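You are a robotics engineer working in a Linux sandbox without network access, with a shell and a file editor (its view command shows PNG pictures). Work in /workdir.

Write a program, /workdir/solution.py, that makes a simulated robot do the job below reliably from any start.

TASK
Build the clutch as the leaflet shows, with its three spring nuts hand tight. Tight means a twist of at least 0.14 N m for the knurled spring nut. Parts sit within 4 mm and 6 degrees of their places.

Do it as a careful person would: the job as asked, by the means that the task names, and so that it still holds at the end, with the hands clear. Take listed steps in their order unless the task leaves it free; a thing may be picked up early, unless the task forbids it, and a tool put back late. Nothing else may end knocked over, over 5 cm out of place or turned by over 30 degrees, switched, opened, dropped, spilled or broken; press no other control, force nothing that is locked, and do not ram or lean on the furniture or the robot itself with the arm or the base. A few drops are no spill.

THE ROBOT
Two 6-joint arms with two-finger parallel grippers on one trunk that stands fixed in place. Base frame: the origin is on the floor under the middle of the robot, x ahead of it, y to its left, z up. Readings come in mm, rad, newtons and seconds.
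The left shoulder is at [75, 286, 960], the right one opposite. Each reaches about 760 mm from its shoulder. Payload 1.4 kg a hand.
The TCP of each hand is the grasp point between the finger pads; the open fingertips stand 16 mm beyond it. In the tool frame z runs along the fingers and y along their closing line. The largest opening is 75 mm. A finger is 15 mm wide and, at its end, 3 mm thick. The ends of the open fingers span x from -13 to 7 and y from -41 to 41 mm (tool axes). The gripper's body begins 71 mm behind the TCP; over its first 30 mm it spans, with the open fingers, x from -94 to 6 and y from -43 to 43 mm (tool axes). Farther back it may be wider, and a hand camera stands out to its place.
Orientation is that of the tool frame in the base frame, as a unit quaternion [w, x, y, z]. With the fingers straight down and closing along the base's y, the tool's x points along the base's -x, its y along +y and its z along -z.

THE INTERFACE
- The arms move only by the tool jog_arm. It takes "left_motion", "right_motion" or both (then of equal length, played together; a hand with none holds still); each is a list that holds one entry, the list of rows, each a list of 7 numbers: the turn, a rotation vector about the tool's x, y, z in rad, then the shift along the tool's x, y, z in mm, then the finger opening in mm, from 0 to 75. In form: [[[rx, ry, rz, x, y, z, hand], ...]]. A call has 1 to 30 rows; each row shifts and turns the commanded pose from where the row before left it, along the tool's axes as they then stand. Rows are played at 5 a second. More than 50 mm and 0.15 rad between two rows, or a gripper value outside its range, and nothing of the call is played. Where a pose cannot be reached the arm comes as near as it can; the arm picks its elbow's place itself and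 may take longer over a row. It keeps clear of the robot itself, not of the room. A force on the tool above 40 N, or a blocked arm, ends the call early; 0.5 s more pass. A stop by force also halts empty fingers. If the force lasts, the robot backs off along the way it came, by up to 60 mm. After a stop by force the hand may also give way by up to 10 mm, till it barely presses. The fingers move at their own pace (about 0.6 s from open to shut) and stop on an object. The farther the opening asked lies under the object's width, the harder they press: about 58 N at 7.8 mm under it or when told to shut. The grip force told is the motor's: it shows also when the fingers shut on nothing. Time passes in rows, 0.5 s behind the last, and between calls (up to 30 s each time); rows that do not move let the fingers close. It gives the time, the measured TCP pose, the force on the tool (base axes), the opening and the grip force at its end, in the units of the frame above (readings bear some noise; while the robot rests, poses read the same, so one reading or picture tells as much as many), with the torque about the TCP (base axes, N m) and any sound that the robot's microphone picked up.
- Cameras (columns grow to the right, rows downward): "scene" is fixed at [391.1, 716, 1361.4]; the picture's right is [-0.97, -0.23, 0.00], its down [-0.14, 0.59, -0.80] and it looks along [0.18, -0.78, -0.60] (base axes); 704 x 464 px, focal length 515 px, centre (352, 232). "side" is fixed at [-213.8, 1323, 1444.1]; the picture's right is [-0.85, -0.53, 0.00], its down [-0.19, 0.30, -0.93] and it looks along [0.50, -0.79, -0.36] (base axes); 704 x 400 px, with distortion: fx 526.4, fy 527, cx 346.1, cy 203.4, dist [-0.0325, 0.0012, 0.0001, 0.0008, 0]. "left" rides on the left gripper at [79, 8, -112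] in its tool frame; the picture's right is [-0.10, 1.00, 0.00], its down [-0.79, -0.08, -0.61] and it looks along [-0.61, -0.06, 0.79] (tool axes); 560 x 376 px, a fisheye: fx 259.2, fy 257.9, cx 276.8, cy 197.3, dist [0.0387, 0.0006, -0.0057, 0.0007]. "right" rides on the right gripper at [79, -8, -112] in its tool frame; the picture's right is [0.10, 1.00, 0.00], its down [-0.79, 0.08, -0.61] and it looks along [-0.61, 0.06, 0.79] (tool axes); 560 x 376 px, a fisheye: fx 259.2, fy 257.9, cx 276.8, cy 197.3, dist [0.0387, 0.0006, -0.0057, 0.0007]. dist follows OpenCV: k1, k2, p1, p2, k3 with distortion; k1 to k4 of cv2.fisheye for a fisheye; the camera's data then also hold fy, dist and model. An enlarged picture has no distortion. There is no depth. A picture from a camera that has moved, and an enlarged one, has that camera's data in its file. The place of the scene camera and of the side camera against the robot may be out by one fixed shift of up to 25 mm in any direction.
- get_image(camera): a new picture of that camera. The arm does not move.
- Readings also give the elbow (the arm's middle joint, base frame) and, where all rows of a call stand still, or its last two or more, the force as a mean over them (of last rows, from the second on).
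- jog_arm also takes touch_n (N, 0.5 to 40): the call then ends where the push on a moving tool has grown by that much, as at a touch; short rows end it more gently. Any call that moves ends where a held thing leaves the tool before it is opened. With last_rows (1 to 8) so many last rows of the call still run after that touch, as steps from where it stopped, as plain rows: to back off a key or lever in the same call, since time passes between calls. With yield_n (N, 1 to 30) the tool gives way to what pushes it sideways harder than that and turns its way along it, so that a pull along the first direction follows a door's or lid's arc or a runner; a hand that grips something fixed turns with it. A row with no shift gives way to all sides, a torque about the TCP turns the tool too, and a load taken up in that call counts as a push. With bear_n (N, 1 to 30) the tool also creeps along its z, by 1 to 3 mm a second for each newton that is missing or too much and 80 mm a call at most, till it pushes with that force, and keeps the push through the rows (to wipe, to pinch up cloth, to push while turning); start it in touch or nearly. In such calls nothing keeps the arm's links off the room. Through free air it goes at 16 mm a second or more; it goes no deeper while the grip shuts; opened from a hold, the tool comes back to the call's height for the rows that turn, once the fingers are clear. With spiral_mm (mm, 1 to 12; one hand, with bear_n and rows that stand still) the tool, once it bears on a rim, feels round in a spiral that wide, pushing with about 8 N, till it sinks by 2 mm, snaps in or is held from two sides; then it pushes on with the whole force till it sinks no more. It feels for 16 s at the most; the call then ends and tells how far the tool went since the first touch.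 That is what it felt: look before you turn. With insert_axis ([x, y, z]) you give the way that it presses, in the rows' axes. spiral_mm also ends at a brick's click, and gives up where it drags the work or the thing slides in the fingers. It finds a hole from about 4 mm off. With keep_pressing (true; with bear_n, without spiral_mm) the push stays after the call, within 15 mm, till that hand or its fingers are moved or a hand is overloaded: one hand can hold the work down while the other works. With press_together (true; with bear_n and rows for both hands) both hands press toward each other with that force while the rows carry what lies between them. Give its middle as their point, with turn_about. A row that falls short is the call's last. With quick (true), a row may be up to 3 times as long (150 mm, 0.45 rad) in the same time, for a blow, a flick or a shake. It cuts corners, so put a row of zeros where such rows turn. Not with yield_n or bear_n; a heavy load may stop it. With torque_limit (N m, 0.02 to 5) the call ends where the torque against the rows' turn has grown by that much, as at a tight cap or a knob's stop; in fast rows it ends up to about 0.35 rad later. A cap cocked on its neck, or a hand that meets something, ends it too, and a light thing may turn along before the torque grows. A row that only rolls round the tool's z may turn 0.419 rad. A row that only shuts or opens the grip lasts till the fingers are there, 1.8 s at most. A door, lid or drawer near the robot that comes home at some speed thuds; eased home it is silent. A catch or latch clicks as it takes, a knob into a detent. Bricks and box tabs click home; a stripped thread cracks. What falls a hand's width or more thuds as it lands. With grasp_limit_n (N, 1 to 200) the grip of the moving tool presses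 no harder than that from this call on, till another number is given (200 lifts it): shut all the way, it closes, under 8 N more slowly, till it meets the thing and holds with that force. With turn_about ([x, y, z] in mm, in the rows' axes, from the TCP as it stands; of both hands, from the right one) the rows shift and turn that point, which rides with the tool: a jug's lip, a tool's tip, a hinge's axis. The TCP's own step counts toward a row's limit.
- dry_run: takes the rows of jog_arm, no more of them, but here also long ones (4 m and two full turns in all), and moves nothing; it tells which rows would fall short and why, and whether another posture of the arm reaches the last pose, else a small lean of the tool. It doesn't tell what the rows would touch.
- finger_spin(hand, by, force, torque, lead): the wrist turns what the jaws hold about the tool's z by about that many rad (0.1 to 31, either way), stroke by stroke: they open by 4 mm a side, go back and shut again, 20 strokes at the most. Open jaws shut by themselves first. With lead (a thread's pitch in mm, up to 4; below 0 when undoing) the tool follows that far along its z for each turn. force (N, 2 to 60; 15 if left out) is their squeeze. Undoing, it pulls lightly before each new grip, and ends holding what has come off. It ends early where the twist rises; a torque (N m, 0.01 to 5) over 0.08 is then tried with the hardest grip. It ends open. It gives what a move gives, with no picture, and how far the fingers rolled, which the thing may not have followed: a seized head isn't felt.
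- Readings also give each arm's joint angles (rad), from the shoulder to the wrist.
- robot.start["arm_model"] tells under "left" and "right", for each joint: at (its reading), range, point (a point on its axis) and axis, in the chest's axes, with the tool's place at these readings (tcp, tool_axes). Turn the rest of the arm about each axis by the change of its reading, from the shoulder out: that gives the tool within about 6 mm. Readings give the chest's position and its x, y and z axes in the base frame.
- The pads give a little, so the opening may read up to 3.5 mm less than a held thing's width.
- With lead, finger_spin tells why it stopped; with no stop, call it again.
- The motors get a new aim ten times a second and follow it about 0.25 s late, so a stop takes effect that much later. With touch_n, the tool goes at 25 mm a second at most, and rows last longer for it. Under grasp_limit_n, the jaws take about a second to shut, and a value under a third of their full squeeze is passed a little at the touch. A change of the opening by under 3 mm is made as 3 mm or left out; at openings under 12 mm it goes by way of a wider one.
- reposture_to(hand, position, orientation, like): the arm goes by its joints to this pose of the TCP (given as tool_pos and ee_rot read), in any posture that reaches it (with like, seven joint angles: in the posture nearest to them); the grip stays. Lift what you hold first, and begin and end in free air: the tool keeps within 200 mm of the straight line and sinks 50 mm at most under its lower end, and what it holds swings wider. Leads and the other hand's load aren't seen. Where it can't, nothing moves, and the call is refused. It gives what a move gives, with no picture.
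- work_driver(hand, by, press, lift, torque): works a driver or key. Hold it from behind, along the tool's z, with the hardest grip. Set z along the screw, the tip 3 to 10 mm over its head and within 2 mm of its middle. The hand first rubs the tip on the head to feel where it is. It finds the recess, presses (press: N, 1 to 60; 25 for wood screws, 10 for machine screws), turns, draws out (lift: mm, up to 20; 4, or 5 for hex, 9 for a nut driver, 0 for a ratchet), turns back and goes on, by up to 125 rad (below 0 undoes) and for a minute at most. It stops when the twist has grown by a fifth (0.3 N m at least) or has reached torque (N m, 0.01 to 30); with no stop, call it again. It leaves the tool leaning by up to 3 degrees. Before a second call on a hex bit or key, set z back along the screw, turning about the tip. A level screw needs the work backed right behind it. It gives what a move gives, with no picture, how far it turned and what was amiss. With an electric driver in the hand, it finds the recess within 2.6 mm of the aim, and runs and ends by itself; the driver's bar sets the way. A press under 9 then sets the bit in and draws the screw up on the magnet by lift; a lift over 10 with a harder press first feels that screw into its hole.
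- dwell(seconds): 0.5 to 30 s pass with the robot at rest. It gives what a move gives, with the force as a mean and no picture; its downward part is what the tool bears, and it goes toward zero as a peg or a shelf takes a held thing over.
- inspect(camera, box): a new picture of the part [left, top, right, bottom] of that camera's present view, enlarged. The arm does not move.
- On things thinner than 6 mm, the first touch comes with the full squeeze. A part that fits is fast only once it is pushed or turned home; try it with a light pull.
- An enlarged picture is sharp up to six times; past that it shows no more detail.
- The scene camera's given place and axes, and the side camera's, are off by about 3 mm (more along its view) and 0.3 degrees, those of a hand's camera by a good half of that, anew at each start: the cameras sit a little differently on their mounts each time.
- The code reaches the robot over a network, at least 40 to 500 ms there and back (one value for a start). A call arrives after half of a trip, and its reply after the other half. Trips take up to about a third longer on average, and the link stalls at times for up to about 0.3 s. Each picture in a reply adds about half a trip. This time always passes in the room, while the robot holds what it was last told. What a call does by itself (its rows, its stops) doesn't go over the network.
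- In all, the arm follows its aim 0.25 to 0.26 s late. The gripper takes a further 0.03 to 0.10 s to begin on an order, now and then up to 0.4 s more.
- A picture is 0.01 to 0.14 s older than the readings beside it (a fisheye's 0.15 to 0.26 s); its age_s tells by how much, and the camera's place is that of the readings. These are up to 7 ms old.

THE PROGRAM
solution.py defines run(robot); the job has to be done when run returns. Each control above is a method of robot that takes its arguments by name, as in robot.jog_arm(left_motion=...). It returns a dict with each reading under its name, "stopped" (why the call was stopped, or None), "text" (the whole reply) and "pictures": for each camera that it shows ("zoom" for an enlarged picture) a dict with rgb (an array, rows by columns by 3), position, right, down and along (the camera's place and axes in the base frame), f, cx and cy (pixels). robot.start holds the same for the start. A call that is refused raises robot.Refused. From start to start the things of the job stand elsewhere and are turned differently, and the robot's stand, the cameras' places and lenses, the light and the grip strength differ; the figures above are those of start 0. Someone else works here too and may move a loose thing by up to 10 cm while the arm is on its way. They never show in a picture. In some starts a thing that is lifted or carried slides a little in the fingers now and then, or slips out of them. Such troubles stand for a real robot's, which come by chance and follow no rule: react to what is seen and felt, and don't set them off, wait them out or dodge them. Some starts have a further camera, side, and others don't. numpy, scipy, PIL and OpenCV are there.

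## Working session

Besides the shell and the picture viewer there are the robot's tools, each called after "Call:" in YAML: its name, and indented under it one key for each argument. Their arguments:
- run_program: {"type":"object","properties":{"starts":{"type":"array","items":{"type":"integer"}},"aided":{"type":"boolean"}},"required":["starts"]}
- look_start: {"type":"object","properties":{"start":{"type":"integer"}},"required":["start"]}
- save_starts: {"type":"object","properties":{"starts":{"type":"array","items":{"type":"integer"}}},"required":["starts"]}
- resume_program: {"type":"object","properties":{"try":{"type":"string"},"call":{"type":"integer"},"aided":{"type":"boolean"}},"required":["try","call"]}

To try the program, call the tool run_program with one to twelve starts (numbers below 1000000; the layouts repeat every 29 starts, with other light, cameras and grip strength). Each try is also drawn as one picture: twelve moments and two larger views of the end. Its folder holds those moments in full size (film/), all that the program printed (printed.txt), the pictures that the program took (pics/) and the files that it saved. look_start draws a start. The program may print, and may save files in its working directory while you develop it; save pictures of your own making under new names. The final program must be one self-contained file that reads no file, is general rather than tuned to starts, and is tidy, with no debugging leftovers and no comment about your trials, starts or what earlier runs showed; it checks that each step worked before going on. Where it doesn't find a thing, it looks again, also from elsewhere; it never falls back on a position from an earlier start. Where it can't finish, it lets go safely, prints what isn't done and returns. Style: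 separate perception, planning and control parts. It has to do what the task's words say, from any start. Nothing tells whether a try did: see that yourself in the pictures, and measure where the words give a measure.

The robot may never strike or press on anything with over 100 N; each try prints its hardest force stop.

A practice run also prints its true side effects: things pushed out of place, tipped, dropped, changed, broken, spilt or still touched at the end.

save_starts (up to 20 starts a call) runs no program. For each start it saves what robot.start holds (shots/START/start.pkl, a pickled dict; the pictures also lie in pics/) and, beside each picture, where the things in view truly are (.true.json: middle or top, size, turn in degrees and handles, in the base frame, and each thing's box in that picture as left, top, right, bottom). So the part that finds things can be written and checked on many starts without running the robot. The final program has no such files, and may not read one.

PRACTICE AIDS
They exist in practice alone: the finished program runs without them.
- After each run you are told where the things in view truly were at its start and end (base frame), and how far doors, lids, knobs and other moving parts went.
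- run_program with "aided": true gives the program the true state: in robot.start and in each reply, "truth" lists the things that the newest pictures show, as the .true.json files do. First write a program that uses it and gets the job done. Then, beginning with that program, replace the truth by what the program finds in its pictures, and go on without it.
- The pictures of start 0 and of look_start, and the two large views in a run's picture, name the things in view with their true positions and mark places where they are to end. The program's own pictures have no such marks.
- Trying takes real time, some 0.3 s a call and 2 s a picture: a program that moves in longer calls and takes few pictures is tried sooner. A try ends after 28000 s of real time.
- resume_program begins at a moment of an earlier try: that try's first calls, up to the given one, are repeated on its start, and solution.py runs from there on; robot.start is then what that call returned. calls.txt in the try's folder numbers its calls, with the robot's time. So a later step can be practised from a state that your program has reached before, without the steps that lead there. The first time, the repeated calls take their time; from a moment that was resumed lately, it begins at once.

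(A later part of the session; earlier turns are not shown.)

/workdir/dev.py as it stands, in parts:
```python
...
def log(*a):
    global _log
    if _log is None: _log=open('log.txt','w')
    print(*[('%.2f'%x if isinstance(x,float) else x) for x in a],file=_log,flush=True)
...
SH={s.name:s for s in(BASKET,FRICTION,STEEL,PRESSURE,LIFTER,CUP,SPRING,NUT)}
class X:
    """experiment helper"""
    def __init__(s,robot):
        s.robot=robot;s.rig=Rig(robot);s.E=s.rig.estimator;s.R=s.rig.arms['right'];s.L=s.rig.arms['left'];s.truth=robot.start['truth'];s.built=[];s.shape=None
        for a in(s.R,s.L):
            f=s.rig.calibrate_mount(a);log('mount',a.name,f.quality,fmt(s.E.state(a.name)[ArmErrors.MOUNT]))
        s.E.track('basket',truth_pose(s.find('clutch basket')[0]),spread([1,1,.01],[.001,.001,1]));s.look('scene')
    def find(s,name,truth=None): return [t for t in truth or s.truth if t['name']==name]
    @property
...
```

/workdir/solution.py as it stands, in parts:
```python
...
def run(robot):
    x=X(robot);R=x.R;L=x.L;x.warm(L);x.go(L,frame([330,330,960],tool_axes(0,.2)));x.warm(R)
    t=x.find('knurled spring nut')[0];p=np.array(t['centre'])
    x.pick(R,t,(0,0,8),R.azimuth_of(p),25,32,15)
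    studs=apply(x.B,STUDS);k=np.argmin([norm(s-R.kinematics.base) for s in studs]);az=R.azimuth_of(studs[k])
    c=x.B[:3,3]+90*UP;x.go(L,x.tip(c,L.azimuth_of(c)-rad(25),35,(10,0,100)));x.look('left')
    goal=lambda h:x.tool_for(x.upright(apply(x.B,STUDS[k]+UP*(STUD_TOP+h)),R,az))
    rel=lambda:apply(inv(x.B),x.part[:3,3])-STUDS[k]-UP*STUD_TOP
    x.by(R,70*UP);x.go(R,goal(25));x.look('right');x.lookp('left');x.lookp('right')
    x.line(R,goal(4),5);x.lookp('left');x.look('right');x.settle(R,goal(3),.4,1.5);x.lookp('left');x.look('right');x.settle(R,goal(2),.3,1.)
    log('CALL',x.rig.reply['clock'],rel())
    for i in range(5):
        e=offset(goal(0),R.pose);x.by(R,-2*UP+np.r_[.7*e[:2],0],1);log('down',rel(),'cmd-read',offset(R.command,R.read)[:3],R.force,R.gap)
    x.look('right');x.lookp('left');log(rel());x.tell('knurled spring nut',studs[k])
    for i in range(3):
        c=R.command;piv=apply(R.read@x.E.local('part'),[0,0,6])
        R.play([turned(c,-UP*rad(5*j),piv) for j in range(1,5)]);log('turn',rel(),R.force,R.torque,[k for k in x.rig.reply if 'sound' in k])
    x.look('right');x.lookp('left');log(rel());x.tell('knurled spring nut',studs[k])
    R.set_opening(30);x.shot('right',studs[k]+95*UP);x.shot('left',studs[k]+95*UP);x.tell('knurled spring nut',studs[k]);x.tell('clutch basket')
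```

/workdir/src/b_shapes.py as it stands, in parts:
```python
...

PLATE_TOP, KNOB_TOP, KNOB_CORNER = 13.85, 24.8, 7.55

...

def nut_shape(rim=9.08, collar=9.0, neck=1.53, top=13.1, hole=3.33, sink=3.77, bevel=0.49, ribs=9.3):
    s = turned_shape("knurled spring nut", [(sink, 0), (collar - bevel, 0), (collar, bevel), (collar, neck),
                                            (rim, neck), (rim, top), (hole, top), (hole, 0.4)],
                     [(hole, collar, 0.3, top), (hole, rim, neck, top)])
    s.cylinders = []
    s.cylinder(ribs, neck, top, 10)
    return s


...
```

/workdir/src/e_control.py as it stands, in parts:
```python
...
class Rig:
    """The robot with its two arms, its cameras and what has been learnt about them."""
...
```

```bash
cd /workdir && ./L | tail -n +10 | cut -c1-150
```

```text
7 right clutch basket q 0.71 942 innov [0.48 1.81 1.7 ] [ 0.1  -0.12 -0.09] now [502.1 -14.1 740. ] tilt 0.0 yaw -84.3
8 right knurled spring nut q 0.68 122 innov [-5.77 -3.93  1.62] [-0.18  0.28 -0.16] now [ 428.8 -166.3  749. ] tilt 0.0 yaw -90.0
9 right knurled spring nut q 0.63 122 innov [-1.55 -1.    1.2 ] [ 0.04  0.16 -0.03] now [ 428.5 -166.5  749.1] tilt 0.0 yaw -90.0
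  settle 3 [ 1.2 -1.3  0.2] [0.4 0.1 1.5] [ 0.  -0.2  0.1]
10 right knurled spring nut q 0.60 126 innov [-0.41  0.72  0.15] [-0.26  0.36  0.04] now [ 428.5 -166.3  749.1] tilt 0.1 yaw -90.0
  settle 1 [-1.2 -0.4 -5.9] [-0.4  0.4 -0.6] [-0.2  0.1  0.2]
11 right knurled spring nut q 0.59 127 innov [-0.04 -0.58 -0.48] [-0.37  0.34 -0.03] now [ 428.6 -166.3  749.1] tilt 0.1 yaw -90.0
grip 17.80 14.90 tool err [ 0.74 -0.4  -0.19] [-0.14 -0.1   0.06]
in hand [ 4.96 -0.68 17.65] [133.59 -93.63 -29.87]
lifted 17.80 15.30 [-0.2 -0.5 -0.2]
12 right knurled spring nut q 0.70 88 innov [ 2.28  1.51 -1.48] [-0.2  -0.09 -0.05] now [ 425.3 -166.3  793.4] tilt 0.7 yaw -90.0
in hand [ 4.1  -0.12 18.44] [133.78 -93.75 -29.88]
13 left clutch basket q 0.74 972 innov [-1.17 -1.38  0.09] [ 0.11 -0.03 -0.24] now [502.7 -13.5 740. ] tilt 0.0 yaw -84.3
14 right clutch basket q 0.73 920 innov [-0.88  1.68 -0.32] [ 0.07 -0.09  0.19] now [502.6 -13.5 740. ] tilt 0.0 yaw -84.3
15 left knurled spring nut q 0.68 67 innov [ 1.47  1.3  -2.1 ] [-0.52  0.39  0.  ] now [494.7 -42.7 855.8] tilt 0.6 yaw -79.4
16 right knurled spring nut q 0.70 87 innov [ 0.58  0.38 -0.44] [0.17 0.02 0.03] now [494.8 -42.7 855.8] tilt 0.5 yaw -79.4
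17 left knurled spring nut q 0.72 59 innov [-0.04  0.01 -0.17] [-0.09  0.13  0.  ] now [495.2 -42.1 855.6] tilt 0.5 yaw -79.4
18 right clutch basket q 0.73 921 innov [ 0.23  0.5  -0.58] [-0.02 -0.07  0.01] now [502.6 -13.5 740. ] tilt 0.0 yaw -84.3
  settle 8 [ -2.8   6.7 -21.2] [ -2.8   6.7 -21.2] [ 0.4 -0.4  0.9]
19 left knurled spring nut q 0.70 61 innov [-0.03 -0.08 -0.11] [-0.08  0.21  0.01] now [495.4 -42.3 855.6] tilt 0.6 yaw -79.4
20 right clutch basket q 0.73 922 innov [ 0.19  0.25 -0.43] [-0.01 -0.04 -0.01] now [502.6 -13.5 740. ] tilt 0.0 yaw -84.3
  settle 8 [ -2.8   6.7 -22.2] [ -2.8   6.7 -22.2] [ 0.4 -0.5  0.9]
CALL 78.30 [ 7.17  2.01 24.18]
down [ 7.17  2.01 24.18] cmd-read [-1.98  4.71 -2.  ] [-1.9 -1.9  0. ] 17.80
down [ 7.17  2.01 24.18] cmd-read [-3.97  9.41 -4.  ] [-1.8 -1.7 -1.5] 17.80
down [ 7.18  2.3  24.09] cmd-read [-6.25 14.12 -5.9 ] [-1.4 -2.6 -1. ] 17.80
down [ 7.18  2.3  24.09] cmd-read [-8.43 18.8  -7.9 ] [-1.9 -2.5 -0.1] 17.80
down [ 7.18  2.3  24.09] cmd-read [-10.62  23.49  -9.9 ] [-2.2 -2.4 -0.4] 17.80
21 right clutch basket q 0.73 922 innov [ 0.16  0.14 -0.38] [ 0.02 -0.02 -0.05] now [502.6 -13.5 740. ] tilt 0.0 yaw -84.3
22 left knurled spring nut q 0.71 61 innov [-0.04  0.05 -0.22] [-0.2   0.19 -0.  ] now [495.7 -42.3 855.6] tilt 0.7 yaw -79.5
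[ 7.12  2.33 24.09]
TRUTH knurled spring nut [496.0, -42.0, 862.0] yaw -79.00 tilt 0 [855.0, 868.0] {}
turn [ 7.12  2.33 24.09] [-1.  -1.6 -0.7] [0.24 0.09 0.01] []
turn [ 7.12  2.33 24.09] [-2.  -2.5  0.2] [0.22 0.08 0.03] []
turn [ 7.12  2.33 24.09] [-1.2 -2.1 -1.2] [0.2  0.09 0.06] []
23 right clutch basket q 0.73 922 innov [ 0.1   0.13 -0.32] [ 0.01 -0.02 -0.03] now [502.5 -13.5 740. ] tilt 0.0 yaw -84.3
24 left knurled spring nut q 0.73 61 innov [-0.02 -0.05 -0.15] [-0.02  0.15  0.01] now [495.8 -42.2 855.6] tilt 0.7 yaw -79.5
[ 7.11  2.37 24.1 ]
TRUTH knurled spring nut [496.0, -42.0, 862.0] yaw -79.00 tilt 0 [855.0, 868.0] {}
TRUTH knurled spring nut [506.0, -66.0, 791.0] yaw 146.00 tilt 90 [778.0, 804.0] {}
TRUTH clutch basket [502.0, -14.0, 786.0] yaw -84.00 tilt 0 [740.0, 831.0] {}
```

```bash
cd /workdir && ls runs/013_start23/film; python3 - <<'E'
import cv2
im=cv2.imread('/workdir/runs/013_start23/film.png');cv2.imwrite('/workdir/tmp/a.png',im[600:])
E
sed -n 44,52p runs/013_start23/calls.txt
```

```text
00_0s.png
01_17s.png
02_23s.png
03_36s.png
04_47s.png
05_59s.png
06_64s.png
07_75s.png
08_89s.png
09_94s.png
10_96s.png
11_97s.png
44 65.2 s jog_arm
45 66.1 s jog_arm
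46 67.0 s jog_arm
47 67.9 s jog_arm
48 68.9 s jog_arm
49 69.9 s jog_arm
50 70.1 s inspect
51 70.6 s inspect
52 71.7 s jog_arm
```

View /workdir/tmp/a.png

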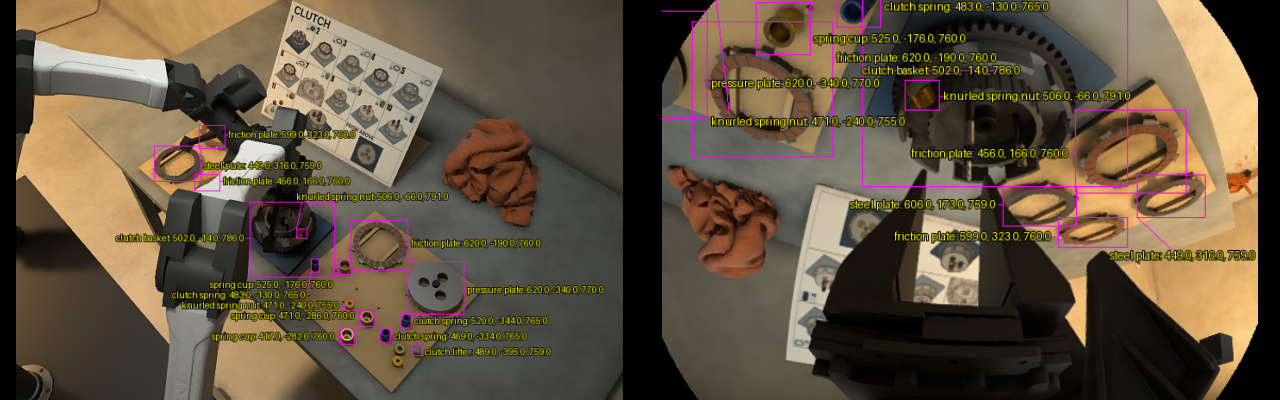

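```bash
cd /workdir && python3 - <<'E'
s=open('dev.py').read()
s=s.replace("class X:","""_call=Rig.call
def _logged(self,tool,**k):
    r=_call(self,tool,**k)
    odd=[l for l in r['text'].split('\\n') if l.split(':')[0] not in _KNOWN and 'joints allow' not in l and not l.startswith('truth')]
    if odd: log('!!',tool,' | '.join(odd)[:400])
    return r
_KNOWN={'clock','chest position','chest axes'}|{h+'_'+k for h in('left','right') for k in('tool_pos','ee_rot','wrist_force','wrist_torque','finger_gap','grasp_force','joint angles','elbow')}
Rig.call=_logged
class X:""")
open('dev.py','w').write(s)
s=open('src/b_shapes.py').read()
s=s.replace("ribs=9.3","ribs=9.16").replace("24.8, 7.55","24.8, 7.62")
open('src/b_shapes.py','w').write(s)
E
sed -i 's/rad(25),35,(10,0,100)/rad(20),48,(40,0,175)/' solution.py
```

```text
(no output)
```

Call:
run_program:
  starts: [23]
  aided: true

```text
start 23: the program ran to its end; ended at 88 s after 67 calls; force stops 0; side effects: none; picture: runs/014_start23/film.png
truly, at the start (base frame, mm): clutch basket middle [502.0, -14.0, 786.0], turned -84.0 degrees; friction plate middle [456.0, 166.0, 760.0], turned -87.0 degrees; steel plate middle [449.0, 316.0, 759.0], turned -87.0 degrees; friction plate middle [599.0, 323.0, 760.0], turned -87.0 degrees; steel plate middle [606.0, 173.0, 759.0], turned -87.0 degrees; friction plate middle [620.0, -190.0, 760.0], turned -90.0 degrees; clutch lifter middle [489.0, -395.0, 759.0], turned 152.0 degrees; pressure plate middle [620.0, -340.0, 770.0], turned -90.0 degrees; spring cup middle [525.0, -176.0, 760.0], turned -94.0 degrees; clutch spring middle [483.0, -130.0, 765.0], turned -177.0 degrees; spring cup middle [417.0, -282.0, 760.0], turned -156.0 degrees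; clutch spring middle [469.0, -334.0, 765.0], turned 91.0 degrees; spring cup middle [471.0, -286.0, 760.0], turned 108.0 degrees; clutch spring middle [520.0, -344.0, 765.0], turned -110.0 degrees; knurled spring nut middle [430.0, -165.0, 755.0], turned -90.0 degrees; knurled spring nut middle [471.0, -240.0, 755.0], turned 131.0 degrees
truly, at the end (base frame, mm): clutch basket middle [502.0, -14.0, 786.0], turned -84.0 degrees; friction plate middle [456.0, 166.0, 760.0], turned -87.0 degrees; steel plate middle [449.0, 316.0, 759.0], turned -87.0 degrees; friction plate middle [599.0, 323.0, 760.0], turned -87.0 degrees; steel plate middle [606.0, 173.0, 759.0], turned -87.0 degrees; friction plate middle [620.0, -190.0, 760.0], turned -90.0 degrees; clutch lifter middle [489.0, -395.0, 759.0], turned 152.0 degrees; pressure plate middle [620.0, -340.0, 770.0], turned -90.0 degrees; spring cup middle [525.0, -176.0, 760.0], turned -94.0 degrees; clutch spring middle [483.0, -130.0, 765.0], turned -177.0 degrees; spring cup middle [417.0, -282.0, 760.0], turned -156.0 degrees; clutch spring middle [469.0, -334.0, 765.0], turned 91.0 degrees; spring cup middle [471.0, -286.0, 760.0], turned 108.0 degrees; clutch spring middle [520.0, -344.0, 765.0], turned -110.0 degrees; knurled spring nut middle [493.0, -36.0, 835.0], turned -136.0 degrees; knurled spring nut middle [471.0, -240.0, 755.0], turned 131.0 degrees
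```

```bash
cd /workdir && ./L | tail -n +21 | cut -c1-250
```

```text
  settle 1 [ 1.  -0.3  0.1] [-0.7 -0.6 -0.4] [ 0.1 -0.   0.2]
10 right knurled spring nut q 0.58 126 innov [-0.48  0.94 -0.4 ] [-0.24  0.4   0.06] now [ 428.5 -166.3  749.1] tilt 0.1 yaw -90.0
  settle 3 [-0.6 -0.4 -6.3] [ 0.3 -0.   0.7] [-0.1 -0.3  0.1]
11 right knurled spring nut q 0.60 127 innov [-1.4  -1.09  0.94] [-0.01  0.01 -0.03] now [ 428.5 -166.4  749.1] tilt 0.1 yaw -90.0
!! jog_arm left_mean force: [0.64, -0.47, 0.1] | right_mean force: [0.23, 0.02, -0.21]
!! jog_arm left_mean force: [0.76, -0.14, -0.09] | right_mean force: [0.01, -0.29, 0.15]
grip 17.80 14.20 tool err [-0.07 -0.79  0.97] [-0.03 -0.23  0.04]
in hand [ 5.22 -0.74 16.24] [133.71 -93.64 -29.57]
!! jog_arm left_mean force: [0.77, -0.05, 0.06] | right_mean force: [0.14, -0.28, -1.95]
lifted 17.80 14.20 [ 0.  -0.2 -0.8]
12 right knurled spring nut q 0.70 87 innov [ 3.05  1.81 -1.78] [-0.23 -0.07 -0.05] now [ 426.4 -166.4  794.8] tilt 0.6 yaw -90.1
in hand [ 4.   -0.18 17.18] [133.89 -93.76 -29.56]
!! jog_arm left_mean force: [-1.68, 1.31, -0.83] | right_mean force: [0.06, -0.15, -1.05]
13 left clutch basket q 0.75 888 innov [-1.34 -1.49 -0.75] [ 0.08 -0.09 -0.29] now [502.7 -13.5 740. ] tilt 0.0 yaw -84.2
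!! jog_arm left_mean force: [-0.99, 0.59, -0.39] | right_mean force: [-3.1, -2.09, -0.66]
14 right clutch basket q 0.74 927 innov [-0.62  0.5  -0.18] [ 0.07 -0.1   0.05] now [502.7 -13.5 740. ] tilt 0.0 yaw -84.2
15 left knurled spring nut q 0.72 58 innov [ 3.02  2.12 -2.57] [-0.49  0.1  -0.  ] now [495.5 -34.2 854. ] tilt 0.2 yaw -78.8
16 right knurled spring nut q 0.66 86 innov [ 0.22  0.2  -0.16] [ 0.09 -0.11  0.  ] now [495.5 -34.1 854. ] tilt 0.1 yaw -78.8
17 left knurled spring nut q 0.71 47 innov [ 0.44 -0.2   0.36] [ 0.03 -0.09 -0.02] now [492.4 -36.  836.6] tilt 0.0 yaw -78.9
18 right clutch basket q 0.73 838 innov [ 0.45  0.34 -0.78] [-0.06  0.04  0.01] now [502.5 -13.6 740. ] tilt 0.0 yaw -84.3
  settle 5 [ 0.2  0.5 -2.2] [-0.2 -0.2  0.5] [ 0.1 -0.1 -0.1]
19 left knurled spring nut q 0.69 54 innov [-0.3   0.33 -0.14] [-0.1  -0.17 -0.  ] now [492.6 -35.  833.9] tilt 0.1 yaw -78.5
20 right clutch basket q 0.74 836 innov [ 0.12  0.81 -0.13] [-0.03 -0.    0.07] now [502.5 -13.6 740. ] tilt 0.0 yaw -84.3
  settle 0 [-0.1 -0.1 -0.1] [-0.1 -0.1 -0.1] [ 0.1 -0.  -0.1]
CALL 69.30 [-0.04  0.13  2.12]
down [-0.03  0.44  1.54] cmd-read [-0.17  0.65 -0.44] [ 0.1 -0.7 -0.7] 17.80
down [-0.49 -0.22 -0.62] cmd-read [ 0.23  0.28 -0.24] [ 0.2 -0.6  0. ] 17.80
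down [ 0.17 -0.22 -1.81] cmd-read [ 0.33  0.64 -1.04] [-0.1 -0.6  1.1] 17.80
down [-0.33 -0.68 -3.09] cmd-read [ 0.99  0.36 -1.74] [ 0.3 -0.2  1.2] 17.80
down [-0.03 -0.62 -3.19] cmd-read [ 1.41  0.47 -3.64] [-0.1 -0.2  1.7] 17.80
21 right clutch basket q 0.75 838 innov [-0.21  0.42 -0.37] [0.01 0.03 0.04] now [502.5 -13.6 740. ] tilt 0.0 yaw -84.3
22 left knurled spring nut q 0.68 56 innov [ 0.33  0.46 -0.34] [-0.22 -0.04 -0.01] now [492.5 -35.5 828.2] tilt 0.3 yaw -78.7
[ 0.06 -0.09 -3.34]
TRUTH knurled spring nut [493.0, -36.0, 835.0] yaw -77.00 tilt 0 [828.0, 841.0] {}
turn [-0.41 -0.06 -3.76] [-3.5 -2.3  0.7] [0.01 0.03 0.1 ] []
turn [-0.58 -0.48 -3.75] [-5.3 -4.5  0.1] [0.01 0.   0.03] []
turn [-0.01  0.05 -3.63] [-2.9 -3.2 -0.3] [-0.07  0.05  0.08] []
23 right clutch basket q 0.72 864 innov [-0.05 -0.05 -0.25] [ 0.01  0.04 -0.07] now [502.5 -13.6 740. ] tilt 0.0 yaw -84.3
24 left knurled spring nut q 0.66 51 innov [-0.43 -0.01  0.03] [-0.11 -0.05 -0.04] now [492.4 -35.4 828.1] tilt 2.2 yaw -138.3
[-0.07 -0.2  -3.35]
TRUTH knurled spring nut [493.0, -36.0, 835.0] yaw -136.00 tilt 0 [828.0, 841.0] {}
!! jog_arm left_mean force: [-0.76, 0.62, -0.5] | right_mean force: [0.8, 0.27, 0.36]
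TRUTH knurled spring nut [493.0, -36.0, 835.0] yaw -136.00 tilt 0 [828.0, 841.0] {}
TRUTH clutch basket [502.0, -14.0, 786.0] yaw -84.00 tilt 0 [740.0, 831.0] {}
```

```bash
cd /workdir && ls && wc -l src/*.py dev.py solution.py
```

```text
L
__pycache__
dev.py
dev0.py
g1.py
g2.py
g3.py
g4.py
g5.py
g6.py
j1.py
kin.py
mont.py
pfit.py
pics
r1.py
runs
shots
solution.py
src
start0
t1.py
t2.py
t3.py
t4.py
t5.py
tmp
tr.py
vis0.py
  103 src/a_geom.py
  340 src/b_shapes.py
  207 src/c_vision.py
  212 src/d_arm.py
  157 src/e_control.py
  116 dev.py
   21 solution.py
 1156 total
```

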